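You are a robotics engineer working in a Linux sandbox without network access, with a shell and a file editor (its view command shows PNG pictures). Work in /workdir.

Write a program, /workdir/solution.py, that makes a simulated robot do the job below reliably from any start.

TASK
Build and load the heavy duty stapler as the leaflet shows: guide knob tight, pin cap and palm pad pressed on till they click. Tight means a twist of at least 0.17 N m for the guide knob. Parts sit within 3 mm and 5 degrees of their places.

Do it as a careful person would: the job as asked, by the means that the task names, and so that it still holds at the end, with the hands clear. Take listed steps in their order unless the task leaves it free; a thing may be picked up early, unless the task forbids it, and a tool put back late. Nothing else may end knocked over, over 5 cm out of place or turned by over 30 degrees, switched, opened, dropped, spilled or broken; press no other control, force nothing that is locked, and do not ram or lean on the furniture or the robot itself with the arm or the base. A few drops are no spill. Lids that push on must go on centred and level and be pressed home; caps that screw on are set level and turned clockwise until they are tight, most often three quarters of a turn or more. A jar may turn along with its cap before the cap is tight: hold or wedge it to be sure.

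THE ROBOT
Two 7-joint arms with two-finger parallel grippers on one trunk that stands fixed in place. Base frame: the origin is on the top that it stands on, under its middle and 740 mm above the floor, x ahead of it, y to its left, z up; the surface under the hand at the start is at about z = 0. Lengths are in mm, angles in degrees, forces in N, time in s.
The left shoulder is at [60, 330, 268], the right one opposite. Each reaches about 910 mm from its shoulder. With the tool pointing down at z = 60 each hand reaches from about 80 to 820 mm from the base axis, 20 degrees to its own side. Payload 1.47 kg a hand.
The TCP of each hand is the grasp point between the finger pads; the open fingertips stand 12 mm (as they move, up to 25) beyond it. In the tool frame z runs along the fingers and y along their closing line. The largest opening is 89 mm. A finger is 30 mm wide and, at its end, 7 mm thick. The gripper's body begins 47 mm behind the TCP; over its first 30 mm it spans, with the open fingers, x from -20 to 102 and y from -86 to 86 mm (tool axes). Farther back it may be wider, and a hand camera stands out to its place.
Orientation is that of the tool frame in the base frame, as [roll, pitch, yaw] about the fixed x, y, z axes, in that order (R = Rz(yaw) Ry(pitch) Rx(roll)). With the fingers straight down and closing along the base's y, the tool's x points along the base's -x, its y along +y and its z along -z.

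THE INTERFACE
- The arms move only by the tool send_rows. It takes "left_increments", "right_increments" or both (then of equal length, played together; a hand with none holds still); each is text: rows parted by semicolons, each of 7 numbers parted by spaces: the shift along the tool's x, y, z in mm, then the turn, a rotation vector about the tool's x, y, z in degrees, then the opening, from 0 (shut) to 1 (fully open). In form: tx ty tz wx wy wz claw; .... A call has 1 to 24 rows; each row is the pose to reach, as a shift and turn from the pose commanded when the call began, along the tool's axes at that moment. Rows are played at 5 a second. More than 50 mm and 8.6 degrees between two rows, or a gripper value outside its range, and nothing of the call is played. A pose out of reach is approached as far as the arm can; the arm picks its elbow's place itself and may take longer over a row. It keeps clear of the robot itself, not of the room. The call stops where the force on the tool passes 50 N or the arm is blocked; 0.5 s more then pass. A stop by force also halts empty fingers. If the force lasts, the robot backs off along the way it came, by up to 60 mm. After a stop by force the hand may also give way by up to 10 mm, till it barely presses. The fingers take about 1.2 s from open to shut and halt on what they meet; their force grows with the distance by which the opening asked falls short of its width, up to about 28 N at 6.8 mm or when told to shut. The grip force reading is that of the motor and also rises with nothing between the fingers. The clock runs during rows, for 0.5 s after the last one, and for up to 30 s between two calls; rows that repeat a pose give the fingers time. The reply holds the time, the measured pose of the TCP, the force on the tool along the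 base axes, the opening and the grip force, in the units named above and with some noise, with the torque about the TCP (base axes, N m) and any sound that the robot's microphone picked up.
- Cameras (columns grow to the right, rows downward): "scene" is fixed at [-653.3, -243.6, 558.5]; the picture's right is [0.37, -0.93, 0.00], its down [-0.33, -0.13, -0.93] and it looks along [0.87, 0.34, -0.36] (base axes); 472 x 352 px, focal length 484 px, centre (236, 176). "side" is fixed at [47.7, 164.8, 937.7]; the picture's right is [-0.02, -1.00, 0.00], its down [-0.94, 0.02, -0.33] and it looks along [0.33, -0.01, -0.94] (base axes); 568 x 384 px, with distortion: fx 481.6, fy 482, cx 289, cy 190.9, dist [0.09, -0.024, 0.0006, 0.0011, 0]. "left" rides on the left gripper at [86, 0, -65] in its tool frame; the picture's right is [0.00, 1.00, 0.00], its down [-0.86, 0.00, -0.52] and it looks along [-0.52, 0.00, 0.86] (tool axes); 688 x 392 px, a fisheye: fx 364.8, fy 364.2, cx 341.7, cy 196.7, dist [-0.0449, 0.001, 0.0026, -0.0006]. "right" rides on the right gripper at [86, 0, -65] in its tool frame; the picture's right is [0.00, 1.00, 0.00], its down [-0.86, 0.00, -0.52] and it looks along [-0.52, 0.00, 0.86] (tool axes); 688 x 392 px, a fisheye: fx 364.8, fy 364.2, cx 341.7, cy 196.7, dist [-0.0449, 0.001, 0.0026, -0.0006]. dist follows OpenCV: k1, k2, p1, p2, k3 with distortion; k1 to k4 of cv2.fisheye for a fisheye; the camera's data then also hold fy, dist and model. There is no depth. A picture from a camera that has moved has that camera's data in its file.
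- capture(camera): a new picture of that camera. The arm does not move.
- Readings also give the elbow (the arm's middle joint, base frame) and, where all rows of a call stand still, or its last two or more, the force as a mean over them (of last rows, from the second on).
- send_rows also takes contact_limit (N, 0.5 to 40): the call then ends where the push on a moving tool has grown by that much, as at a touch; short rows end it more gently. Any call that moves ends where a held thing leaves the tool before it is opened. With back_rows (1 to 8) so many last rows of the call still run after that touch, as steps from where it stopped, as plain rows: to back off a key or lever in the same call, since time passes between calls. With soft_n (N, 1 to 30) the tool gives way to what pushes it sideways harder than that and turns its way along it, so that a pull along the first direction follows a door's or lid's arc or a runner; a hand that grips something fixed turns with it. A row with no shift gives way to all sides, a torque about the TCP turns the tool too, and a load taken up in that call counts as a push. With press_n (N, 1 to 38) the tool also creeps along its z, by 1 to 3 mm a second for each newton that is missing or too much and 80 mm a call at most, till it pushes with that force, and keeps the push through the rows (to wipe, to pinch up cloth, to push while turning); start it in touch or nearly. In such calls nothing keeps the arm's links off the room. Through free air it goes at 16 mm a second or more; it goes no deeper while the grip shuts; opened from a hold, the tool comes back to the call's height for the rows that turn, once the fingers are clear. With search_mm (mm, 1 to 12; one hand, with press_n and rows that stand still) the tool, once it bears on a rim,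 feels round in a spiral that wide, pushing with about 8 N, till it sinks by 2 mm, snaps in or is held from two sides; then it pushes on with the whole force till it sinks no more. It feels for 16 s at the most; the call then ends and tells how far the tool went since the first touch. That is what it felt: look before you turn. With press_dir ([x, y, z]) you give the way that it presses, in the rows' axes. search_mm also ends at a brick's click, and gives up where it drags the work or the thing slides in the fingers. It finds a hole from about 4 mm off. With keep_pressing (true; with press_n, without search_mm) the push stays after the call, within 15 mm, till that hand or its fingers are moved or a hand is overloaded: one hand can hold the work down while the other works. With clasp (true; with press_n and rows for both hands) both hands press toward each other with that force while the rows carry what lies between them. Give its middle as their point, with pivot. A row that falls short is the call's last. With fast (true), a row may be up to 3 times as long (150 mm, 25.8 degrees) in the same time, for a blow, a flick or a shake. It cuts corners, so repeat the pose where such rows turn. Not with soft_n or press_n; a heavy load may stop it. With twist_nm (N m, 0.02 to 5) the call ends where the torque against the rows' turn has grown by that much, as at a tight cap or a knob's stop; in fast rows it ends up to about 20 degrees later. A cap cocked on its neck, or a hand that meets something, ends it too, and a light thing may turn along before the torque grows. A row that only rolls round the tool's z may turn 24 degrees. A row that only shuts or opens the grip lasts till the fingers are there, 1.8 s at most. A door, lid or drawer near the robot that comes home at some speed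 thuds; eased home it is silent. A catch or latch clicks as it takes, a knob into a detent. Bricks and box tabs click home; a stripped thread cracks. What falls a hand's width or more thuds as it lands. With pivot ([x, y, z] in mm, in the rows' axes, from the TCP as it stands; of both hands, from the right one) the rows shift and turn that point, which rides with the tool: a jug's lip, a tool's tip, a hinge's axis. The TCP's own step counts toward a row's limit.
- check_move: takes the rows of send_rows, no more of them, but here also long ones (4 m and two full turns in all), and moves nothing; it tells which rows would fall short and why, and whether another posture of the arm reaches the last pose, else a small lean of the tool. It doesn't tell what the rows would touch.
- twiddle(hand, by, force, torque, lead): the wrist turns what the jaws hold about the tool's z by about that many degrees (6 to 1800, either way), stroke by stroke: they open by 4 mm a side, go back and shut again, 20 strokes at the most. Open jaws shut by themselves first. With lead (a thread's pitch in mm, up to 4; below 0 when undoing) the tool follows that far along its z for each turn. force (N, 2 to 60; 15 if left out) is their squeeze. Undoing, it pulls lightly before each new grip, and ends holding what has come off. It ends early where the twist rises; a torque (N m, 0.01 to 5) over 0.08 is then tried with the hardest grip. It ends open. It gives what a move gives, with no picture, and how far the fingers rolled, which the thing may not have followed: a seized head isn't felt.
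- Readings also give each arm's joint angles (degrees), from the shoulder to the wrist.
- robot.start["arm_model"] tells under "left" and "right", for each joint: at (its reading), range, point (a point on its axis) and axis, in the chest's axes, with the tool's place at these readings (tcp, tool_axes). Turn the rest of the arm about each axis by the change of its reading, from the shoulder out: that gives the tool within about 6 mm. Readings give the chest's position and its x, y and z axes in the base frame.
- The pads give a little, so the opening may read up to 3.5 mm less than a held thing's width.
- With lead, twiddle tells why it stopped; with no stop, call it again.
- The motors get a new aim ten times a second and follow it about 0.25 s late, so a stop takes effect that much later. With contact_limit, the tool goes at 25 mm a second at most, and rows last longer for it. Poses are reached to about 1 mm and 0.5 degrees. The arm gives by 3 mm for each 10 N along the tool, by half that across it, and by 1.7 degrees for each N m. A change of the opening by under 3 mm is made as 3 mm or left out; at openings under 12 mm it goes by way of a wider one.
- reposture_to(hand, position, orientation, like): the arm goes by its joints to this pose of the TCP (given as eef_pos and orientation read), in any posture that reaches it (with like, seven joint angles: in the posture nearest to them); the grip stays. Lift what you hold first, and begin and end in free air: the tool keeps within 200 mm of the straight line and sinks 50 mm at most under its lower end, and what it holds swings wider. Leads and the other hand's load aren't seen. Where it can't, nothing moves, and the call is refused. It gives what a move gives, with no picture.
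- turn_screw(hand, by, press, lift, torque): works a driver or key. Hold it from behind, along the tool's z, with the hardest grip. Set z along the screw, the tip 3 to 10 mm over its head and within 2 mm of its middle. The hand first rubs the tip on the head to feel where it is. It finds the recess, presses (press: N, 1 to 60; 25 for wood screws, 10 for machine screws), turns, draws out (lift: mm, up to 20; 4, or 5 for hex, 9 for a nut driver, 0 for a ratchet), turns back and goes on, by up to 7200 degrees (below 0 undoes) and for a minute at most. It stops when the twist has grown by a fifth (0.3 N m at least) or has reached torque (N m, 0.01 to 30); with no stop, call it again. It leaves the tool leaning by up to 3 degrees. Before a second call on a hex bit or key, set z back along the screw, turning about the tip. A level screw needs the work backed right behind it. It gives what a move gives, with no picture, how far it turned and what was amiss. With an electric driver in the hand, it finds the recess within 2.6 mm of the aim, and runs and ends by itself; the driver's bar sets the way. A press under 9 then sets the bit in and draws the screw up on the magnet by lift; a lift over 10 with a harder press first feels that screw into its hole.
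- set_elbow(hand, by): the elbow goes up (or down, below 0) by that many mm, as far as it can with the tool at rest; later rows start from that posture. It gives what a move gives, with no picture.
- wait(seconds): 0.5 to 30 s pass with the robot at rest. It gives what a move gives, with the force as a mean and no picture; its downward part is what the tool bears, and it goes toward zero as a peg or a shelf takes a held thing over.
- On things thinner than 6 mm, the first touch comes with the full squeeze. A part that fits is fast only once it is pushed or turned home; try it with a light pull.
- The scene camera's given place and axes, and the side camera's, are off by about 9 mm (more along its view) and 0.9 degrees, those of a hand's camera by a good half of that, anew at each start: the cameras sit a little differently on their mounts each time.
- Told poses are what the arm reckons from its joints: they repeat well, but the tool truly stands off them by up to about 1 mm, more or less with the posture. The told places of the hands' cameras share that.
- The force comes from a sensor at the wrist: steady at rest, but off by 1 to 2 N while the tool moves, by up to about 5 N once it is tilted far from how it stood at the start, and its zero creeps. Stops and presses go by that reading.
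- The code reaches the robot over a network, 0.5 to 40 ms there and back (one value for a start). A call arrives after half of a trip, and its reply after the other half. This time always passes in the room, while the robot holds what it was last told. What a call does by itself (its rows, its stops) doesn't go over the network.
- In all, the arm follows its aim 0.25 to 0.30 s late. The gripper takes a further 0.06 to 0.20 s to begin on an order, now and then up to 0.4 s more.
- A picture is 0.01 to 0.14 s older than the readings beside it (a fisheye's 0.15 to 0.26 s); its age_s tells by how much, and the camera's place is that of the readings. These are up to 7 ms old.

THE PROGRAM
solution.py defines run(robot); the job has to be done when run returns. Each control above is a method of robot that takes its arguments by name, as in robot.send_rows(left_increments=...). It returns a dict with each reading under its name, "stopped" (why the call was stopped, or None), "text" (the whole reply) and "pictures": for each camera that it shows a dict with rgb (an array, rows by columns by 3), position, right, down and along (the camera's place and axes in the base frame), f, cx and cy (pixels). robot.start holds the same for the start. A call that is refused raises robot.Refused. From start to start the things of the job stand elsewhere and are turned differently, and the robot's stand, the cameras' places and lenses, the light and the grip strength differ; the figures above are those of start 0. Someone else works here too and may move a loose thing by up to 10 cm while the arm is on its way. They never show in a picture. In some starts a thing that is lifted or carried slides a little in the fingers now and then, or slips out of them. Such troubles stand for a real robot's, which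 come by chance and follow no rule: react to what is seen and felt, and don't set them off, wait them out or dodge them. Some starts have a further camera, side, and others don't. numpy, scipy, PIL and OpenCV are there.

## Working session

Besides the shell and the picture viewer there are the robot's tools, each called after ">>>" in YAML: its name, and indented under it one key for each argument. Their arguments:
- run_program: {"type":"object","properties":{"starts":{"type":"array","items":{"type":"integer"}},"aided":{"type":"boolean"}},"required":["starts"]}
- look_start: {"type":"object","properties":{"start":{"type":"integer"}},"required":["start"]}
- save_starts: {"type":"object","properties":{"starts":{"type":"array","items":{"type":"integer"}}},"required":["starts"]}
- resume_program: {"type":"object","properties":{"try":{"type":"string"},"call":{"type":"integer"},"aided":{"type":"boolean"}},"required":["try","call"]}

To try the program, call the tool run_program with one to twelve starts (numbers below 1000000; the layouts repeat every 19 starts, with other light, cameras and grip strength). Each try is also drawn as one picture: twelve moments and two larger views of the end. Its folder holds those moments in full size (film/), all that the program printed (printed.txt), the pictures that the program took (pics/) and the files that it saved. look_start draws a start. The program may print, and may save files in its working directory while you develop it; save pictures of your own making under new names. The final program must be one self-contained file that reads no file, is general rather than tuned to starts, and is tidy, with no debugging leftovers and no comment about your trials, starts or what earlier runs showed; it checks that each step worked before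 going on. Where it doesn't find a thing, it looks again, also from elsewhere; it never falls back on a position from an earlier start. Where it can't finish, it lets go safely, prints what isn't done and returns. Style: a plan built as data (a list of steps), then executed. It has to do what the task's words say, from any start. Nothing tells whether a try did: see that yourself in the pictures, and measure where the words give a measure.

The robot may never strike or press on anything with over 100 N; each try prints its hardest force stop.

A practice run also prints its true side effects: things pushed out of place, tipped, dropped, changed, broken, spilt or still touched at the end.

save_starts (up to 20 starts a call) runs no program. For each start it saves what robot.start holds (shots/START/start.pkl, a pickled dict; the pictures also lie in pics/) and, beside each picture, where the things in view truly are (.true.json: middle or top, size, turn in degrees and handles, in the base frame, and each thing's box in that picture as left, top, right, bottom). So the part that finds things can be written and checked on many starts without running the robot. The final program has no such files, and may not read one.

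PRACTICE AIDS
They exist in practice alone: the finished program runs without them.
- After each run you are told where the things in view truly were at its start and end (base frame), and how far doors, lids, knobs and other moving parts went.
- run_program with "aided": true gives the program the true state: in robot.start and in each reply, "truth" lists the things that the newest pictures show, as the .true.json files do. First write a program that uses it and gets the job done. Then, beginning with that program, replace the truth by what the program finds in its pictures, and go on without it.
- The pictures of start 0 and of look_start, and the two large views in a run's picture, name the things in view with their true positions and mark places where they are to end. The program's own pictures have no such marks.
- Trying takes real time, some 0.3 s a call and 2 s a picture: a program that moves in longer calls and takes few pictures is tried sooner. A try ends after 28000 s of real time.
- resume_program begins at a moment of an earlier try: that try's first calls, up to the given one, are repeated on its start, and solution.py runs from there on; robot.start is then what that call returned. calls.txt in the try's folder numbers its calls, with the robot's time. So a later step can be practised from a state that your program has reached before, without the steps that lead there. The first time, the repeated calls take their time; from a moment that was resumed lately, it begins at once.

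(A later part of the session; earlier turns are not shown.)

>>> run_program:
  starts: [654796,763926,475629,482063,507212,146923,827353,914874,739830,862150,616274,691718]

```text
start 654796: the program ran to its end; ended at 1691 s after 1160 calls; force stops 0; side effects: none; picture: runs/057_start654796/film.png
truly, at the start (base frame, mm): stapler base middle [337.0, 143.0, 42.0], turned -136.0 degrees; anvil middle [433.0, 495.0, 5.0], turned -95.0 degrees; paper guide middle [565.0, 304.0, 23.0], turned -108.0 degrees; return spring middle [530.0, 361.0, 26.0], turned 106.0 degrees; staple magazine middle [247.0, 52.0, 30.0], turned -136.0 degrees; copper staple strip middle [467.0, 370.0, 18.0], turned 130.0 degrees; copper staple strip middle [482.0, 320.0, 18.0], turned -135.0 degrees; sprung pusher middle [493.0, 243.0, 19.0], turned -20.0 degrees; stapler lever middle [199.0, 10.0, 48.0], turned -136.0 degrees; hinge pin middle [383.0, 333.0, 24.0], turned -45.0 degrees; guide knob middle [514.0, 115.0, 11.0], turned -115.0 degrees; pin cap middle [409.0, 218.0, 16.0], turned -33.0 degrees; palm pad middle [386.0, 263.0, 16.0], turned -135.0 degrees; stapler leaflet middle [565.0, -13.0, 133.0], turned -138.0 degrees; long parts board middle [226.0, 33.0, 13.0], turned -136.0 degrees; small parts board middle [460.0, 297.0, 13.0], turned -135.0 degrees
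truly, at the end (base frame, mm): stapler base middle [337.0, 143.0, 42.0], turned -136.0 degrees; anvil middle [251.0, 231.0, 23.0], turned -136.0 degrees; paper guide middle [283.0, 198.0, 23.0], turned -136.0 degrees; return spring middle [302.0, 179.0, 36.0], turned 68.0 degrees; staple magazine middle [337.0, 143.0, 64.0], turned -136.0 degrees; copper staple strip middle [300.0, 180.0, 67.0], turned 44.0 degrees; copper staple strip middle [268.0, 213.0, 67.0], turned -136.0 degrees; sprung pusher middle [342.0, 138.0, 67.0], turned -136.0 degrees; stapler lever middle [335.0, 145.0, 89.0], turned -136.0 degrees; hinge pin middle [417.0, 57.0, 68.0], turned -46.0 degrees; guide knob middle [283.0, 198.0, 35.0], turned 54.0 degrees; pin cap middle [442.0, 81.0, 68.0], turned 134.0 degrees; palm pad middle [254.0, 229.0, 121.0], turned -142.0 degrees; long parts board middle [226.0, 33.0, 13.0], turned -136.0 degrees; small parts board middle [460.0, 297.0, 13.0], turned -135.0 degrees; stapler leaflet middle [565.0, -13.0, 133.0], turned -138.0 degrees
The stapler is built and loaded.

start 763926: the program ran to its end; ended at 2764 s after 1847 calls; force stops 0; side effects: none; picture: runs/057_start763926/film.png
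truly, at the start (base frame, mm): stapler base middle [307.0, 98.0, 42.0], turned -140.0 degrees; anvil middle [467.0, 452.0, 5.0], turned -161.0 degrees; paper guide middle [542.0, 266.0, 21.0], turned -164.0 degrees; return spring middle [469.0, 182.0, 26.0], turned -135.0 degrees; staple magazine middle [208.0, 16.0, 30.0], turned -135.0 degrees; copper staple strip middle [462.0, 124.0, 10.0], turned -48.0 degrees; copper staple strip middle [448.0, 348.0, 18.0], turned 117.0 degrees; sprung pusher middle [410.0, 247.0, 19.0], turned -135.0 degrees; stapler lever middle [161.0, -27.0, 48.0], turned -135.0 degrees; hinge pin middle [348.0, 298.0, 24.0], turned -45.0 degrees; guide knob middle [431.0, 144.0, 20.0], turned -135.0 degrees; pin cap middle [389.0, 187.0, 16.0], turned -135.0 degrees; palm pad middle [327.0, 200.0, 13.0], turned 135.0 degrees; stapler leaflet middle [490.0, -107.0, 133.0], turned -137.0 degrees; small parts board middle [424.0, 262.0, 13.0], turned -135.0 degrees; long parts board middle [187.0, -4.0, 13.0], turned -135.0 degrees
truly, at the end (base frame, mm): stapler base middle [307.0, 98.0, 42.0], turned -140.0 degrees; anvil middle [227.0, 193.0, 23.0], turned -139.0 degrees; paper guide middle [257.0, 158.0, 23.0], turned -139.0 degrees; return spring middle [275.0, 137.0, 36.0], turned -175.0 degrees; staple magazine middle [307.0, 98.0, 64.0], turned -139.0 degrees; copper staple strip middle [243.0, 172.0, 67.0], turned -139.0 degrees; copper staple strip middle [272.0, 138.0, 67.0], turned 41.0 degrees; sprung pusher middle [312.0, 93.0, 67.0], turned -139.0 degrees; stapler lever middle [306.0, 101.0, 89.0], turned -140.0 degrees; hinge pin middle [382.0, 7.0, 68.0], turned -49.0 degrees; guide knob middle [257.0, 158.0,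 35.0], turned -136.0 degrees; pin cap middle [408.0, 29.0, 68.0], turned -49.0 degrees; palm pad middle [230.0, 190.0, 121.0], turned 82.0 degrees; small parts board middle [425.0, 261.0, 13.0], turned -135.0 degrees; long parts board middle [187.0, -4.0, 13.0], turned -135.0 degrees; stapler leaflet middle [490.0, -107.0, 133.0], turned -137.0 degrees
magazine: the fingers met something
magazine: the fingers met something
magazine: the fingers met something
The stapler is built and loaded.

start 475629: the program ran to its end; ended at 1730 s after 1169 calls; force stops 0; side effects: none; picture: runs/057_start475629/film.png
truly, at the start (base frame, mm): stapler base middle [337.0, 124.0, 42.0], turned -130.0 degrees; anvil middle [424.0, 430.0, 12.0], turned 124.0 degrees; paper guide middle [626.0, 290.0, 14.0], turned 74.0 degrees; return spring middle [505.0, 181.0, 26.0], turned -168.0 degrees; staple magazine middle [243.0, 51.0, 30.0], turned -135.0 degrees; copper staple strip middle [556.0, 343.0, 18.0], turned -43.0 degrees; copper staple strip middle [482.0, 320.0, 18.0], turned -135.0 degrees; sprung pusher middle [445.0, 283.0, 19.0], turned -135.0 degrees; stapler lever middle [196.0, 9.0, 48.0], turned -135.0 degrees; hinge pin middle [383.0, 333.0, 24.0], turned -45.0 degrees; guide knob middle [437.0, 153.0, 11.0], turned 172.0 degrees; pin cap middle [418.0, 207.0, 16.0], turned 142.0 degrees; palm pad middle [386.0, 263.0, 16.0], turned -135.0 degrees; stapler leaflet middle [536.0, -58.0, 133.0], turned -135.0 degrees; small parts board middle [460.0, 297.0, 13.0], turned -135.0 degrees; long parts board middle [223.0, 32.0, 13.0], turned -135.0 degrees
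truly, at the end (base frame, mm): stapler base middle [337.0, 124.0, 42.0], turned -131.0 degrees; anvil middle [243.0, 204.0, 23.0], turned -130.0 degrees; paper guide middle [278.0, 175.0, 23.0], turned -130.0 degrees; return spring middle [299.0, 157.0, 36.0], turned 147.0 degrees; staple magazine middle [337.0, 124.0, 64.0], turned -131.0 degrees; copper staple strip middle [263.0, 187.0, 67.0], turned -130.0 degrees; copper staple strip middle [298.0, 158.0, 67.0], turned -130.0 degrees; sprung pusher middle [342.0, 119.0, 67.0], turned -130.0 degrees; stapler lever middle [335.0, 126.0, 89.0], turned -131.0 degrees; hinge pin middle [425.0, 46.0, 68.0], turned -41.0 degrees; guide knob middle [278.0, 175.0, 35.0], turned 126.0 degrees; pin cap middle [447.0, 72.0, 68.0], turned -40.0 degrees; palm pad middle [246.0, 202.0, 121.0], turned -131.0 degrees; long parts board middle [223.0, 32.0, 13.0], turned -135.0 degrees; small parts board middle [460.0, 297.0, 13.0], turned -135.0 degrees; stapler leaflet middle [536.0, -58.0, 133.0], turned -135.0 degrees
The stapler is built and loaded.

start 482063: the program ran to its end; ended at 1781 s after 1187 calls; force stops 0; side effects: none; picture: runs/057_start482063/film.png
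truly, at the start (base frame, mm): stapler base middle [340.0, 146.0, 42.0], turned -128.0 degrees; anvil middle [479.0, 414.0, 13.0], turned 152.0 degrees; paper guide middle [588.0, 293.0, 20.0], turned -96.0 degrees; return spring middle [534.0, 158.0, 9.0], turned 45.0 degrees; staple magazine middle [243.0, 51.0, 30.0], turned -135.0 degrees; copper staple strip middle [519.0, 372.0, 18.0], turned 119.0 degrees; copper staple strip middle [482.0, 320.0, 18.0], turned -135.0 degrees; sprung pusher middle [445.0, 283.0, 19.0], turned -135.0 degrees; stapler lever middle [196.0, 9.0, 48.0], turned -135.0 degrees; hinge pin middle [383.0, 333.0, 24.0], turned -45.0 degrees; guide knob middle [440.0, 152.0, 11.0], turned -78.0 degrees; pin cap middle [408.0, 213.0, 16.0], turned -1.0 degrees; palm pad middle [386.0, 263.0, 16.0], turned -135.0 degrees; stapler leaflet middle [591.0, -7.0, 133.0], turned -136.0 degrees; small parts board middle [460.0, 297.0, 13.0], turned -135.0 degrees; long parts board middle [223.0, 32.0, 13.0], turned -135.0 degrees
truly, at the end (base frame, mm): stapler base middle [340.0, 146.0, 42.0], turned -128.0 degrees; anvil middle [243.0, 223.0, 23.0], turned -128.0 degrees; paper guide middle [279.0, 194.0, 23.0], turned -129.0 degrees; return spring middle [300.0, 178.0, 36.0], turned 23.0 degrees; staple magazine middle [340.0, 145.0, 64.0], turned -128.0 degrees; copper staple strip middle [264.0, 206.0, 67.0], turned 51.0 degrees; copper staple strip middle [299.0, 178.0, 67.0], turned -128.0 degrees; sprung pusher middle [344.0, 141.0, 67.0], turned -129.0 degrees; stapler lever middle [338.0, 147.0, 89.0], turned -128.0 degrees; hinge pin middle [431.0, 71.0, 68.0], turned -38.0 degrees; guide knob middle [279.0, 194.0, 35.0],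 turned 141.0 degrees; pin cap middle [452.0, 98.0, 68.0], turned 142.0 degrees; palm pad middle [247.0, 220.0, 121.0], turned -136.0 degrees; small parts board middle [460.0, 297.0, 13.0], turned -135.0 degrees; long parts board middle [223.0, 32.0, 13.0], turned -135.0 degrees
The stapler is built and loaded.

start 507212: the program ran to its end; ended at 1565 s after 1074 calls; force stops 0; side effects: none; picture: runs/057_start507212/film.png
truly, at the start (base frame, mm): stapler base middle [339.0, 119.0, 42.0], turned -137.0 degrees; anvil middle [464.0, 462.0, 10.0], turned -167.0 degrees; paper guide middle [537.0, 253.0, 23.0], turned 147.0 degrees; return spring middle [355.0, 229.0, 18.0], turned 127.0 degrees; staple magazine middle [243.0, 51.0, 30.0], turned -135.0 degrees; copper staple strip middle [600.0, 293.0, 18.0], turned -169.0 degrees; copper staple strip middle [463.0, 339.0, 18.0], turned -60.0 degrees; sprung pusher middle [545.0, 371.0, 16.0], turned -19.0 degrees; stapler lever middle [196.0, 9.0, 48.0], turned -135.0 degrees; hinge pin middle [383.0, 333.0, 24.0], turned -45.0 degrees; guide knob middle [417.0, 178.0, 12.0], turned -140.0 degrees; pin cap middle [485.0, 228.0, 16.0], turned -20.0 degrees; palm pad middle [414.0, 293.0, 16.0], turned 81.0 degrees; stapler leaflet middle [551.0, -35.0, 133.0], turned -133.0 degrees; long parts board middle [223.0, 32.0, 13.0], turned -135.0 degrees; small parts board middle [460.0, 297.0, 13.0], turned -135.0 degrees
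truly, at the end (base frame, mm): stapler base middle [339.0, 119.0, 42.0], turned -137.0 degrees; anvil middle [255.0, 210.0, 23.0], turned -137.0 degrees; paper guide middle [286.0, 176.0, 23.0], turned -137.0 degrees; return spring middle [304.0, 156.0, 36.0], turned 82.0 degrees; staple magazine middle [339.0, 118.0, 64.0], turned -136.0 degrees; copper staple strip middle [271.0, 190.0, 67.0], turned -136.0 degrees; copper staple strip middle [302.0, 157.0, 67.0], turned -136.0 degrees; sprung pusher middle [344.0, 114.0, 67.0], turned -137.0 degrees; stapler lever middle [338.0, 121.0, 89.0], turned -137.0 degrees; hinge pin middle [418.0, 31.0, 68.0], turned -47.0 degrees; guide knob middle [286.0, 176.0, 35.0], turned -158.0 degrees; pin cap middle [443.0, 55.0, 68.0], turned -47.0 degrees; palm pad middle [258.0, 206.0, 121.0], turned 75.0 degrees; small parts board middle [460.0, 297.0, 13.0], turned -135.0 degrees; long parts board middle [223.0, 32.0, 13.0], turned -135.0 degrees; stapler leaflet middle [551.0, -35.0, 133.0], turned -133.0 degrees
The stapler is built and loaded.

start 146923: the program ran to its end; ended at 2312 s after 1578 calls; force stops 0; side effects: none; picture: runs/057_start146923/film.png
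truly, at the start (base frame, mm): stapler base middle [343.0, 135.0, 42.0], turned -133.0 degrees; anvil middle [437.0, 514.0, 5.0], turned -47.0 degrees; paper guide middle [626.0, 265.0, 14.0], turned 50.0 degrees; return spring middle [546.0, 179.0, 9.0], turned 42.0 degrees; staple magazine middle [243.0, 51.0, 30.0], turned -135.0 degrees; copper staple strip middle [521.0, 381.0, 18.0], turned 6.0 degrees; copper staple strip middle [518.0, 280.0, 18.0], turned 120.0 degrees; sprung pusher middle [445.0, 283.0, 19.0], turned -135.0 degrees; stapler lever middle [196.0, 9.0, 48.0], turned -135.0 degrees; hinge pin middle [383.0, 333.0, 24.0], turned -45.0 degrees; guide knob middle [467.0, 180.0, 20.0], turned -135.0 degrees; pin cap middle [481.0, 222.0, 16.0], turned -93.0 degrees; palm pad middle [409.0, 204.0, 16.0], turned 179.0 degrees; stapler leaflet middle [577.0, -4.0, 133.0], turned -134.0 degrees; small parts board middle [460.0, 297.0, 13.0], turned -135.0 degrees; long parts board middle [223.0, 32.0, 13.0], turned -135.0 degrees
truly, at the end (base frame, mm): stapler base middle [343.0, 135.0, 42.0], turned -133.0 degrees; anvil middle [253.0, 220.0, 23.0], turned 47.0 degrees; paper guide middle [287.0, 188.0, 23.0], turned -133.0 degrees; return spring middle [306.0, 170.0, 36.0], turned 110.0 degrees; staple magazine middle [343.0, 135.0, 64.0], turned -133.0 degrees; copper staple strip middle [272.0, 202.0, 67.0], turned -133.0 degrees; copper staple strip middle [304.0, 171.0, 67.0], turned 47.0 degrees; sprung pusher middle [348.0, 130.0, 67.0], turned -133.0 degrees; stapler lever middle [341.0, 137.0, 89.0], turned -133.0 degrees; hinge pin middle [427.0, 53.0, 68.0], turned -43.0 degrees; guide knob middle [286.0, 188.0, 35.0], turned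 -154.0 degrees; pin cap middle [450.0, 77.0, 68.0], turned -43.0 degrees; palm pad middle [256.0, 216.0, 121.0], turned 168.0 degrees; small parts board middle [460.0, 297.0, 13.0], turned -135.0 degrees; long parts board middle [223.0, 32.0, 13.0], turned -135.0 degrees; stapler leaflet middle [577.0, -4.0, 133.0], turned -134.0 degrees
return spring: it slipped out of the fingers
front strip: it slipped out of the fingers
rear strip: it is no longer where it was
The stapler is built and loaded.

start 827353: the program ran to its end; ended at 1679 s after 1144 calls; force stops 0; side effects: none; picture: runs/057_start827353/film.png
truly, at the start (base frame, mm): stapler base middle [361.0, 145.0, 42.0], turned -134.0 degrees; anvil middle [453.0, 503.0, 5.0], turned 94.0 degrees; paper guide middle [577.0, 299.0, 22.0], turned -98.0 degrees; return spring middle [530.0, 337.0, 26.0], turned 142.0 degrees; staple magazine middle [243.0, 51.0, 30.0], turned -135.0 degrees; copper staple strip middle [483.0, 394.0, 18.0], turned -13.0 degrees; copper staple strip middle [482.0, 320.0, 18.0], turned -135.0 degrees; sprung pusher middle [445.0, 283.0, 19.0], turned -135.0 degrees; stapler lever middle [196.0, 9.0, 48.0], turned -135.0 degrees; hinge pin middle [383.0, 333.0, 24.0], turned -45.0 degrees; guide knob middle [419.0, 203.0, 20.0], turned -83.0 degrees; pin cap middle [520.0, 181.0, 12.0], turned 58.0 degrees; palm pad middle [386.0, 263.0, 16.0], turned -135.0 degrees; stapler leaflet middle [521.0, -73.0, 133.0], turned -133.0 degrees; long parts board middle [223.0, 32.0, 13.0], turned -135.0 degrees; small parts board middle [460.0, 297.0, 13.0], turned -135.0 degrees
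truly, at the end (base frame, mm): stapler base middle [361.0, 145.0, 42.0], turned -134.0 degrees; anvil middle [271.0, 230.0, 23.0], turned -134.0 degrees; paper guide middle [305.0, 199.0, 23.0], turned -134.0 degrees; return spring middle [324.0, 180.0, 36.0], turned 91.0 degrees; staple magazine middle [361.0, 145.0, 64.0], turned -134.0 degrees; copper staple strip middle [323.0, 181.0, 67.0], turned -133.0 degrees; copper staple strip middle [290.0, 212.0, 67.0], turned -134.0 degrees; sprung pusher middle [366.0, 140.0, 67.0], turned -133.0 degrees; stapler lever middle [359.0, 147.0, 89.0], turned -134.0 degrees; hinge pin middle [444.0, 63.0, 68.0], turned -44.0 degrees; guide knob middle [304.0, 199.0, 35.0], turned -114.0 degrees; pin cap middle [468.0, 87.0, 68.0], turned 136.0 degrees; palm pad middle [275.0, 228.0, 121.0], turned -143.0 degrees; small parts board middle [460.0, 297.0, 13.0], turned -135.0 degrees; long parts board middle [223.0, 32.0, 13.0], turned -135.0 degrees; stapler leaflet middle [521.0, -73.0, 133.0], turned -133.0 degrees
The stapler is built and loaded.

start 914874: the program ran to its end; ended at 1641 s after 1112 calls; force stops 0; side effects: none; picture: runs/057_start914874/film.png
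truly, at the start (base frame, mm): stapler base middle [349.0, 133.0, 42.0], turned -140.0 degrees; anvil middle [457.0, 515.0, 5.0], turned -110.0 degrees; paper guide middle [557.0, 270.0, 23.0], turned -135.0 degrees; return spring middle [530.0, 318.0, 26.0], turned -67.0 degrees; staple magazine middle [243.0, 51.0, 30.0], turned -135.0 degrees; copper staple strip middle [503.0, 383.0, 18.0], turned 124.0 degrees; copper staple strip middle [482.0, 320.0, 18.0], turned -135.0 degrees; sprung pusher middle [445.0, 283.0, 19.0], turned -135.0 degrees; stapler lever middle [196.0, 9.0, 48.0], turned -135.0 degrees; hinge pin middle [383.0, 333.0, 24.0], turned -45.0 degrees; guide knob middle [467.0, 180.0, 20.0], turned -135.0 degrees; pin cap middle [424.0, 222.0, 16.0], turned -135.0 degrees; palm pad middle [377.0, 243.0, 16.0], turned 109.0 degrees; stapler leaflet middle [507.0, -84.0, 133.0], turned -132.0 degrees; long parts board middle [223.0, 32.0, 13.0], turned -135.0 degrees; small parts board middle [460.0, 297.0, 13.0], turned -135.0 degrees
truly, at the end (base frame, mm): stapler base middle [348.0, 133.0, 42.0], turned -140.0 degrees; anvil middle [268.0, 227.0, 23.0], turned -139.0 degrees; paper guide middle [299.0, 192.0, 23.0], turned -139.0 degrees; return spring middle [315.0, 172.0, 36.0], turned -125.0 degrees; staple magazine middle [349.0, 132.0, 64.0], turned -139.0 degrees; copper staple strip middle [314.0, 172.0, 67.0], turned 41.0 degrees; copper staple strip middle [285.0, 206.0, 67.0], turned -139.0 degrees; sprung pusher middle [353.0, 127.0, 67.0], turned -139.0 degrees; stapler lever middle [347.0, 135.0, 89.0], turned -140.0 degrees; hinge pin middle [423.0, 41.0, 68.0], turned -50.0 degrees; guide knob middle [298.0, 192.0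, 35.0], turned -170.0 degrees; pin cap middle [449.0, 64.0, 68.0], turned -50.0 degrees; palm pad middle [272.0, 224.0, 121.0], turned 89.0 degrees; small parts board middle [460.0, 297.0, 13.0], turned -135.0 degrees; long parts board middle [223.0, 32.0, 13.0], turned -135.0 degrees; stapler leaflet middle [507.0, -84.0, 133.0], turned -132.0 degrees
The stapler is built and loaded.

start 739830: the program ran to its end; ended at 1886 s after 1262 calls; force stops 0; side effects: none; picture: runs/057_start739830/film.png
truly, at the start (base frame, mm): stapler base middle [359.0, 142.0, 42.0], turned -138.0 degrees; anvil middle [377.0, 496.0, 5.0], turned 100.0 degrees; paper guide middle [548.0, 284.0, 23.0], turned 32.0 degrees; return spring middle [587.0, 212.0, 9.0], turned -136.0 degrees; staple magazine middle [243.0, 51.0, 30.0], turned -135.0 degrees; copper staple strip middle [451.0, 372.0, 18.0], turned -177.0 degrees; copper staple strip middle [482.0, 320.0, 18.0], turned -135.0 degrees; sprung pusher middle [445.0, 283.0, 19.0], turned -135.0 degrees; stapler lever middle [196.0, 9.0, 48.0], turned -135.0 degrees; hinge pin middle [383.0, 333.0, 24.0], turned -45.0 degrees; guide knob middle [496.0, 154.0, 11.0], turned 34.0 degrees; pin cap middle [424.0, 222.0, 16.0], turned -135.0 degrees; palm pad middle [529.0, 390.0, 13.0], turned 134.0 degrees; small parts board middle [460.0, 297.0, 13.0], turned -135.0 degrees; stapler leaflet middle [537.0, -61.0, 133.0], turned -133.0 degrees; long parts board middle [223.0, 32.0, 13.0], turned -135.0 degrees
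truly, at the end (base frame, mm): stapler base middle [359.0, 142.0, 42.0], turned -138.0 degrees; anvil middle [276.0, 233.0, 23.0], turned -138.0 degrees; paper guide middle [307.0, 199.0, 23.0], turned -138.0 degrees; return spring middle [324.0, 180.0, 36.0], turned -31.0 degrees; staple magazine middle [359.0, 141.0, 64.0], turned -137.0 degrees; copper staple strip middle [323.0, 181.0, 67.0], turned -137.0 degrees; copper staple strip middle [292.0, 214.0, 67.0], turned -137.0 degrees; sprung pusher middle [363.0, 137.0, 67.0], turned -138.0 degrees; stapler lever middle [358.0, 144.0, 89.0], turned -138.0 degrees; hinge pin middle [436.0, 53.0, 68.0], turned -48.0 degrees; guide knob middle [307.0, 199.0, 35.0], turned 166.0 degrees; pin cap middle [461.0, 76.0, 68.0], turned -48.0 degrees; palm pad middle [280.0, 231.0, 121.0], turned 91.0 degrees; small parts board middle [460.0, 297.0, 13.0], turned -135.0 degrees; long parts board middle [223.0, 32.0, 13.0], turned -135.0 degrees; stapler leaflet middle [537.0, -61.0, 133.0], turned -133.0 degrees
pusher: it is no longer where it was
The stapler is built and loaded.

start 862150: the program ran to its end; ended at 1729 s after 1178 calls; force stops 0; side effects: none; picture: runs/057_start862150/film.png
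truly, at the start (base frame, mm): stapler base middle [341.0, 141.0, 42.0], turned -132.0 degrees; anvil middle [528.0, 453.0, 5.0], turned -57.0 degrees; paper guide middle [533.0, 238.0, 19.0], turned -54.0 degrees; return spring middle [454.0, 337.0, 26.0], turned 13.0 degrees; staple magazine middle [243.0, 51.0, 30.0], turned -135.0 degrees; copper staple strip middle [497.0, 371.0, 18.0], turned 47.0 degrees; copper staple strip middle [486.0, 308.0, 18.0], turned -14.0 degrees; sprung pusher middle [445.0, 283.0, 19.0], turned -135.0 degrees; stapler lever middle [196.0, 9.0, 48.0], turned -135.0 degrees; hinge pin middle [383.0, 333.0, 24.0], turned -45.0 degrees; guide knob middle [461.0, 148.0, 20.0], turned 160.0 degrees; pin cap middle [448.0, 233.0, 16.0], turned 102.0 degrees; palm pad middle [386.0, 263.0, 16.0], turned -135.0 degrees; stapler leaflet middle [535.0, -45.0, 133.0], turned -131.0 degrees; long parts board middle [223.0, 32.0, 13.0], turned -135.0 degrees; small parts board middle [460.0, 297.0, 13.0], turned -135.0 degrees
truly, at the end (base frame, mm): stapler base middle [341.0, 141.0, 42.0], turned -132.0 degrees; anvil middle [249.0, 223.0, 23.0], turned 48.0 degrees; paper guide middle [283.0, 193.0, 23.0], turned -132.0 degrees; return spring middle [303.0, 175.0, 36.0], turned -19.0 degrees; staple magazine middle [341.0, 140.0, 64.0], turned -132.0 degrees; copper staple strip middle [267.0, 205.0, 67.0], turned 48.0 degrees; copper staple strip middle [301.0, 175.0, 67.0], turned -132.0 degrees; sprung pusher middle [345.0, 136.0, 67.0], turned -132.0 degrees; stapler lever middle [339.0, 143.0, 89.0], turned -132.0 degrees; hinge pin middle [427.0, 60.0, 68.0], turned -42.0 degrees; guide knob middle [283.0, 193.0, 35.0],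 turned 124.0 degrees; pin cap middle [449.0, 86.0, 68.0], turned 138.0 degrees; palm pad middle [252.0, 221.0, 121.0], turned -142.0 degrees; small parts board middle [460.0, 297.0, 13.0], turned -135.0 degrees; long parts board middle [223.0, 32.0, 13.0], turned -135.0 degrees; stapler leaflet middle [535.0, -45.0, 133.0], turned -131.0 degrees
return spring: it is no longer where it was
The stapler is built and loaded.

start 616274: the program ran to its end; ended at 2218 s after 1525 calls; force stops 0; side effects: none; picture: runs/057_start616274/film.png
truly, at the start (base frame, mm): stapler base middle [333.0, 136.0, 42.0], turned -131.0 degrees; anvil middle [444.0, 500.0, 5.0], turned 27.0 degrees; paper guide middle [576.0, 285.0, 23.0], turned -81.0 degrees; return spring middle [549.0, 188.0, 9.0], turned 46.0 degrees; staple magazine middle [253.0, 52.0, 30.0], turned -133.0 degrees; copper staple strip middle [510.0, 368.0, 18.0], turned 126.0 degrees; copper staple strip middle [482.0, 320.0, 18.0], turned -135.0 degrees; sprung pusher middle [445.0, 283.0, 19.0], turned -135.0 degrees; stapler lever middle [208.0, 8.0, 48.0], turned -133.0 degrees; hinge pin middle [383.0, 333.0, 24.0], turned -45.0 degrees; guide knob middle [467.0, 180.0, 20.0], turned -135.0 degrees; pin cap middle [436.0, 214.0, 16.0], turned -99.0 degrees; palm pad middle [376.0, 238.0, 16.0], turned 166.0 degrees; stapler leaflet middle [566.0, -17.0, 133.0], turned -139.0 degrees; long parts board middle [233.0, 32.0, 13.0], turned -133.0 degrees; small parts board middle [460.0, 297.0, 13.0], turned -135.0 degrees
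truly, at the end (base frame, mm): stapler base middle [333.0, 136.0, 42.0], turned -131.0 degrees; anvil middle [240.0, 217.0, 23.0], turned 49.0 degrees; paper guide middle [274.0, 187.0, 23.0], turned -131.0 degrees; return spring middle [294.0, 170.0, 36.0], turned 157.0 degrees; staple magazine middle [333.0, 135.0, 64.0], turned -131.0 degrees; copper staple strip middle [293.0, 170.0, 67.0], turned 49.0 degrees; copper staple strip middle [258.0, 199.0, 67.0], turned -131.0 degrees; sprung pusher middle [337.0, 131.0, 67.0], turned -131.0 degrees; stapler lever middle [331.0, 138.0, 89.0], turned -131.0 degrees; hinge pin middle [420.0, 56.0, 68.0], turned -41.0 degrees; guide knob middle [274.0, 187.0, 35.0], turned -168.0 degrees; pin cap middle [442.0, 82.0, 68.0], turned -41.0 degrees; palm pad middle [243.0, 215.0, 121.0], turned 168.0 degrees; long parts board middle [233.0, 32.0, 13.0], turned -133.0 degrees; small parts board middle [460.0, 297.0, 13.0], turned -135.0 degrees; stapler leaflet middle [566.0, -17.0, 133.0], turned -139.0 degrees
pusher: it catches 10 mm short
pusher: the rear strip has left its place
The stapler is built and loaded.

start 691718: the program ran to its end; ended at 1819 s after 1249 calls; force stops 0; side effects: none; picture: runs/057_start691718/film.png
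truly, at the start (base frame, mm): stapler base middle [347.0, 152.0, 42.0], turned -128.0 degrees; anvil middle [423.0, 493.0, 5.0], turned -99.0 degrees; paper guide middle [596.0, 303.0, 19.0], turned 73.0 degrees; return spring middle [504.0, 217.0, 26.0], turned -135.0 degrees; staple magazine middle [243.0, 51.0, 30.0], turned -135.0 degrees; copper staple strip middle [471.0, 386.0, 18.0], turned 165.0 degrees; copper staple strip middle [462.0, 317.0, 18.0], turned 37.0 degrees; sprung pusher middle [520.0, 342.0, 19.0], turned 60.0 degrees; stapler lever middle [196.0, 9.0, 48.0], turned -135.0 degrees; hinge pin middle [383.0, 333.0, 24.0], turned -45.0 degrees; guide knob middle [496.0, 161.0, 12.0], turned -34.0 degrees; pin cap middle [517.0, 270.0, 16.0], turned 168.0 degrees; palm pad middle [402.0, 264.0, 16.0], turned 44.0 degrees; stapler leaflet middle [518.0, -64.0, 133.0], turned -135.0 degrees; long parts board middle [223.0, 32.0, 13.0], turned -135.0 degrees; small parts board middle [460.0, 297.0, 13.0], turned -135.0 degrees
truly, at the end (base frame, mm): stapler base middle [347.0, 152.0, 42.0], turned -128.0 degrees; anvil middle [250.0, 228.0, 23.0], turned -128.0 degrees; paper guide middle [286.0, 199.0, 23.0], turned -128.0 degrees; return spring middle [308.0, 183.0, 36.0], turned 176.0 degrees; staple magazine middle [348.0, 152.0, 64.0], turned -128.0 degrees; copper staple strip middle [306.0, 184.0, 67.0], turned 52.0 degrees; copper staple strip middle [270.0, 212.0, 67.0], turned -128.0 degrees; sprung pusher middle [352.0, 147.0, 67.0], turned -128.0 degrees; stapler lever middle [345.0, 153.0, 89.0], turned -128.0 degrees; hinge pin middle [438.0, 77.0, 68.0], turned -38.0 degrees; guide knob middle [286.0, 200.0, 35.0], turned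 -47.0 degrees; pin cap middle [459.0, 104.0, 68.0], turned 142.0 degrees; palm pad middle [253.0, 225.0, 121.0], turned 38.0 degrees; small parts board middle [459.0, 297.0, 13.0], turned -135.0 degrees; long parts board middle [223.0, 32.0, 13.0], turned -135.0 degrees; stapler leaflet middle [518.0, -64.0, 133.0], turned -135.0 degrees
front strip: it is no longer where it was
The stapler is built and loaded.
```

```bash
cd /workdir && md5sum solution.py dev/solution_057.py && wc -l solution.py && ls && cat dev/yaw2.py && ls -d */057* 2>/dev/null | head -20
```

```text
72ba40aed754aaaf8d19a1b4182ad786  solution.py
72ba40aed754aaaf8d19a1b4182ad786  dev/solution_057.py
1986 solution.py
dev
pics
runs
shots
sol.py
solution.py
src
start0
from raw import *
for d in sorted(glob.glob('/workdir/runs/%s_*'%sys.argv[1]))[int(sys.argv[2])::2]:
    name=d.split('/')[3].replace('_start','_'); R=Raw(name); sc=R.sc; out=[]
    if '834009' in name: sc.places['base']=TO_BENCH@shift(311,166)@turn(-129*Z)
    rv=R.reviews(); n=len(R.F)
    for ks in rv[-3:]+[list(range(n-3,n))]:
        V=R.views(ks)
        for k in list(sc.places):
            if k in STEP: del sc.places[k]
        def put(names):
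            for s in PLAN:
                if s.name in names: sc.places[s.name]=sc.places[s.on]@s.home
        sc.places['base']=sc.search('base',V).judge(sc.places['base'],LEVEL,(9,7,5,4,3,2,1.5,1.2))[1]
        put([s.name for s in PLAN[:8]])
        ml,lv=sc.search('lever',V).judge(sc.places['base']@STEP['lever'].home,FREE)
        if ml>.4: sc.places['lever']=lv
        if len(ks)==3: put(['palm pad'])
        B=sc.places['base']=sc.search('base',V).judge(sc.places['base'],LEVEL)[1]
        mm,mg=sc.search('magazine',V).judge(B@STEP['magazine'].home,FREE)
        f=lambda P,y: apply(inv(B)@P,(0,y,0))[0]
        o='#%d mag %.2f %4.1f/%4.1f'%(R.calls[ks[0]],mm,f(mg,118),f(mg,-98))
        if ml>.4: o+=' lev %4.1f/%4.1f'%(f(lv,120),f(lv,-117))
        if len(ks)==3:
            mp,pd=sc.search('palm pad',V).judge(sc.places['palm pad'],LEVEL); o+=' pad %s'%(inv(B)@pd)[:3,3].round(1)
        out.append(o)
    print(name[4:],' | '.join(out),flush=True)
runs/057_start146923
runs/057_start475629
runs/057_start482063
runs/057_start507212
runs/057_start616274
runs/057_start654796
runs/057_start691718
runs/057_start739830
runs/057_start763926
runs/057_start827353
runs/057_start862150
runs/057_start914874
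```

```bash
cd /workdir && cat dev/py dev/raw.py && ls dev
```

```text
#!/bin/bash
# py [args] < script : run with tools imported
export OMP_NUM_THREADS=1 OPENBLAS_NUM_THREADS=1; cd /workdir/dev; f=$(mktemp /workdir/dev/tmp_XXXX.py); (echo "from tools import *"; cat) > $f; python3 $f "$@"; rm $f
from tools import *
import json,os
class Raw:
    """a run of the final file: only its pictures"""
    def __init__(s,d):
        s.d='/workdir/runs/'+d.replace('_','_start'); F=sorted(glob.glob(s.d+'/pics/*_left.json'),key=lambda f:int(os.path.basename(f).split('_')[0])); s.F=F[1:]
        s.calls=[int(os.path.basename(f).split('_')[0]) for f in s.F]
        told=Rec.__new__(Rec); s.J=[json.load(open(f)) for f in s.F]
        L=pickle.load(open('/workdir/runs/050_start117472/log.pkl','rb')); st=L['start']
        s.sc=Scene(Hand(None,'left',dict(st)),{x.name:x.shape for x in PLAN}); told=s.sc.camera.told
        fr=lambda j: TO_BENCH@pose(j['position'],Rotation.from_matrix(np.c_[j['right'],j['down'],j['along']]).as_matrix())
        s.tools=[fr(j)@inv(told) for j in s.J]
        s.cam=s.sc.camera=Camera(s.J[0]|dict(rgb=s.rgb(0)),s.tools[0])
        c=s.d+'/cal.pkl'
        if not os.path.exists(c):
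            V=s.views(range(8)); s.sc.set_up(V,(-800,-170,2),(-20,400,45))
            W=s.views(range(8,17))
            if s.sc.search('base',W).judge(s.sc.places['base'],LEVEL)[0]>.6: s.sc.move_base(fit_mount(s.cam,V+W,s.sc.places['base'],np.geomspace(4,1.2,8)))
            pickle.dump((s.cam.mount,s.cam.table,s.sc.places),open(c,'wb'))
        s.cam.mount,s.cam.table,s.sc.places=pickle.load(open(c,'rb'))
    def rgb(s,k): return cv2.imread(s.F[k][:-4]+'png')[...,::-1].copy()
    def view(s,k,w=88.9): return View(s.cam,s.rgb(k),s.tools[k],w)
    def views(s,ks): return [s.view(k) for k in ks]
    def reviews(s):
        b=s.sc.places['base']; m=[abs(heading(t[:3,0]))<100 and (t@s.cam.mount)[2,3]<300 and abs((inv(b)@t)[0,3])<150 for t in s.tools]
        return [list(range(k-6,k+6)) for k in range(20,len(m)-6) if all(m[k:k+6]) and not m[k-1]]
askew.py
ba.py
build.sh
c.sh
c1.py
c2.py
c3.py
c4.py
c5.py
c6.py
c7.py
cal7.pkl
cal_005_left.pkl
cal_006_left.pkl
cal_006_right.pkl
calls.sh
colour.py
drop.py
drop2.py
e1.py
e10.py
e11.py
e2.py
e3.py
e4.py
e5.py
e6.py
e7.py
e8.py
e8s.py
e9.py
e9s.py
ed.py
end51.py
final.sh
g1.py
g2.py
g3.py
g4.py
g5.py
g6.py
g7.py
g8.py
go.sh
h.py
lay.py
lay.txt
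ld0.py
ld1.py
lib0.py
load.pkl
log.sh
m1.py
norough.py
p2.sh
par.sh
pf1.py
pf2.py
pl.sh
probe.py
py
raw.py
solution_049.py
solution_051.py
solution_057.py
sp1.py
src_029
src_030pre
src_031
src_032
src_043
src_045
src_049
src_051
src_057
stat.py
t1.py
t2.py
t3.py
t4.py
tools.py
v1.py
vis.py
x0.py
x1.py
x10.py
x2.py
x3.py
x4.py
x5.py
x6.py
x7.py
x8.py
x9.py
yaw.py
yaw2.py
yaw3.py
```

```bash
cd /workdir && nproc && (dev/py 057 0 < dev/yaw2.py > /tmp/y0.txt 2>&1 & dev/py 057 1 < dev/yaw2.py > /tmp/y1.txt 2>&1; wait; cat /tmp/y0.txt /tmp/y1.txt); ls runs/057_start616274 runs/057_start616274/film
```

```text
2
146923 #1065 mag 0.72 -0.3/ 0.1 | #1241 mag 0.75 -0.3/ 0.0 | #1519 mag 0.34 -0.5/ 0.2 lev -0.8/ 0.2 | #1638 mag 0.30 -0.9/-0.1 lev -0.4/ 0.2 pad [   0.1 -119.2  121.3]
482063 #847 mag 0.66  0.5/ 0.2 | #1128 mag 0.29  0.4/ 0.4 lev  0.1/ 0.1 | #1238 mag 0.19  1.6/ 0.7 lev  0.3/ 0.3 pad [   0.3 -119.2  121.7]
616274 #988 mag 0.64 -0.4/ 0.7 | #1165 mag 0.69 -0.4/ 0.7 | #1452 mag 0.28 -0.1/ 0.7 lev -0.6/-0.0 | #1581 mag 0.16  0.5/ 0.7 lev -0.1/-0.1 pad [  -0.2 -119.5  121.3]
691718 #660 mag 0.72 -0.5/ 0.1 | #894 mag 0.71  0.4/-0.0 | #1192 mag 0.32 -0.7/ 0.1 lev -0.2/ 0.6 | #1300 mag 0.21  0.6/ 1.0 lev  0.4/ 1.0 pad [   1.  -119.3  121.5]
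763926 #1138 mag -0.17  0.1/-0.4 | #1500 mag 0.64  0.1/ 0.6 | #1769 mag 0.29 -0.1/ 0.8 lev  0.6/-0.7 | #1905 mag 0.08  0.9/ 1.2 lev  0.9/-0.9 pad [  -0.9 -119.6  121.4]
862150 #474 mag -0.18  0.3/ 0.2 | #823 mag 0.62  0.1/ 0.9 | #1114 mag 0.25 -0.4/ 1.2 lev -0.4/-0.2 | #1231 mag 0.08  0.4/ 1.5 lev -0.2/ 0.0 pad [  -0.  -118.9  122. ]
475629 #816 mag 0.68  0.4/-0.2 | #1090 mag 0.31  0.2/-0.1 lev  0.0/-0.1 | #1218 mag 0.17  0.8/-0.0 lev  0.6/ 0.1 pad [  -0.1 -119.5  121.6]
507212 #472 mag -0.33 -0.2/-0.5 | #727 mag 0.70  0.5/ 1.2 | #1005 mag 0.28 -0.4/ 1.2 lev -0.5/ 0.1 | #1127 mag 0.13  0.0/ 1.6 lev -0.2/ 0.2 pad [   0.2 -119.2  121.3]
654796 #803 mag 0.75 -0.1/-0.4 | #1083 mag 0.34 -0.6/ 0.0 lev -0.6/-0.4 | #1212 mag 0.27  0.3/-0.6 lev  0.2/-1.3 pad [  -1.5 -119.8  122.1]
739830 #764 mag 0.69 -0.4/ 1.3 | #877 mag 0.67 -0.3/ 1.3 | #1184 mag 0.24 -0.5/ 1.2 lev -0.9/-1.2 | #1317 mag 0.15  0.0/ 1.5 lev -0.5/-1.7 pad [  -1.8 -119.2  121.2]
827353 #766 mag 0.69  0.5/ 0.1 | #1076 mag 0.27  0.7/ 0.2 lev -0.4/ 0.3 | #1194 mag 0.23  0.2/-0.4 lev  0.1/-0.6 pad [  -0.6 -118.7  122.1]
914874 #774 mag 0.70 -0.4/ 0.1 | #1051 mag 0.33 -0.6/-0.0 lev -0.6/-0.3 | #1165 mag 0.20  0.4/ 0.4 lev  0.0/-0.7 pad [  -0.8 -119.   120.9]
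runs/057_start616274:
cal.pkl
calls.txt
film
film.png
pics
printed.txt
solution.py

runs/057_start616274/film:
00_0s.png
01_74s.png
02_123s.png
03_217s.png
04_340s.png
05_521s.png
06_766s.png
07_959s.png
08_1182s.png
09_1530s.png
10_1882s.png
11_2218s.png
```

```bash
cd /workdir && for d in runs/057_*; do echo "== $d"; cat $d/printed.txt; done; ls src; wc -l src/*
```

```text
== runs/057_start146923
return spring: it slipped out of the fingers
front strip: it slipped out of the fingers
rear strip: it is no longer where it was
The stapler is built and loaded.
== runs/057_start475629
The stapler is built and loaded.
== runs/057_start482063
The stapler is built and loaded.
== runs/057_start507212
The stapler is built and loaded.
== runs/057_start616274
pusher: it catches 10 mm short
pusher: the rear strip has left its place
The stapler is built and loaded.
== runs/057_start654796
The stapler is built and loaded.
== runs/057_start691718
front strip: it is no longer where it was
The stapler is built and loaded.
== runs/057_start739830
pusher: it is no longer where it was
The stapler is built and loaded.
== runs/057_start763926
magazine: the fingers met something
magazine: the fingers met something
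magazine: the fingers met something
The stapler is built and loaded.
== runs/057_start827353
The stapler is built and loaded.
== runs/057_start862150
return spring: it is no longer where it was
The stapler is built and loaded.
== runs/057_start914874
The stapler is built and loaded.
10_math.py
20_shapes.py
30_hand.py
40_view.py
45_find.py
50_grasp.py
60_scene.py
70_job.py
90_plan.py
   104 src/10_math.py
   285 src/20_shapes.py
   218 src/30_hand.py
   261 src/40_view.py
   218 src/45_find.py
   181 src/50_grasp.py
   199 src/60_scene.py
   459 src/70_job.py
    59 src/90_plan.py
  1984 total
```

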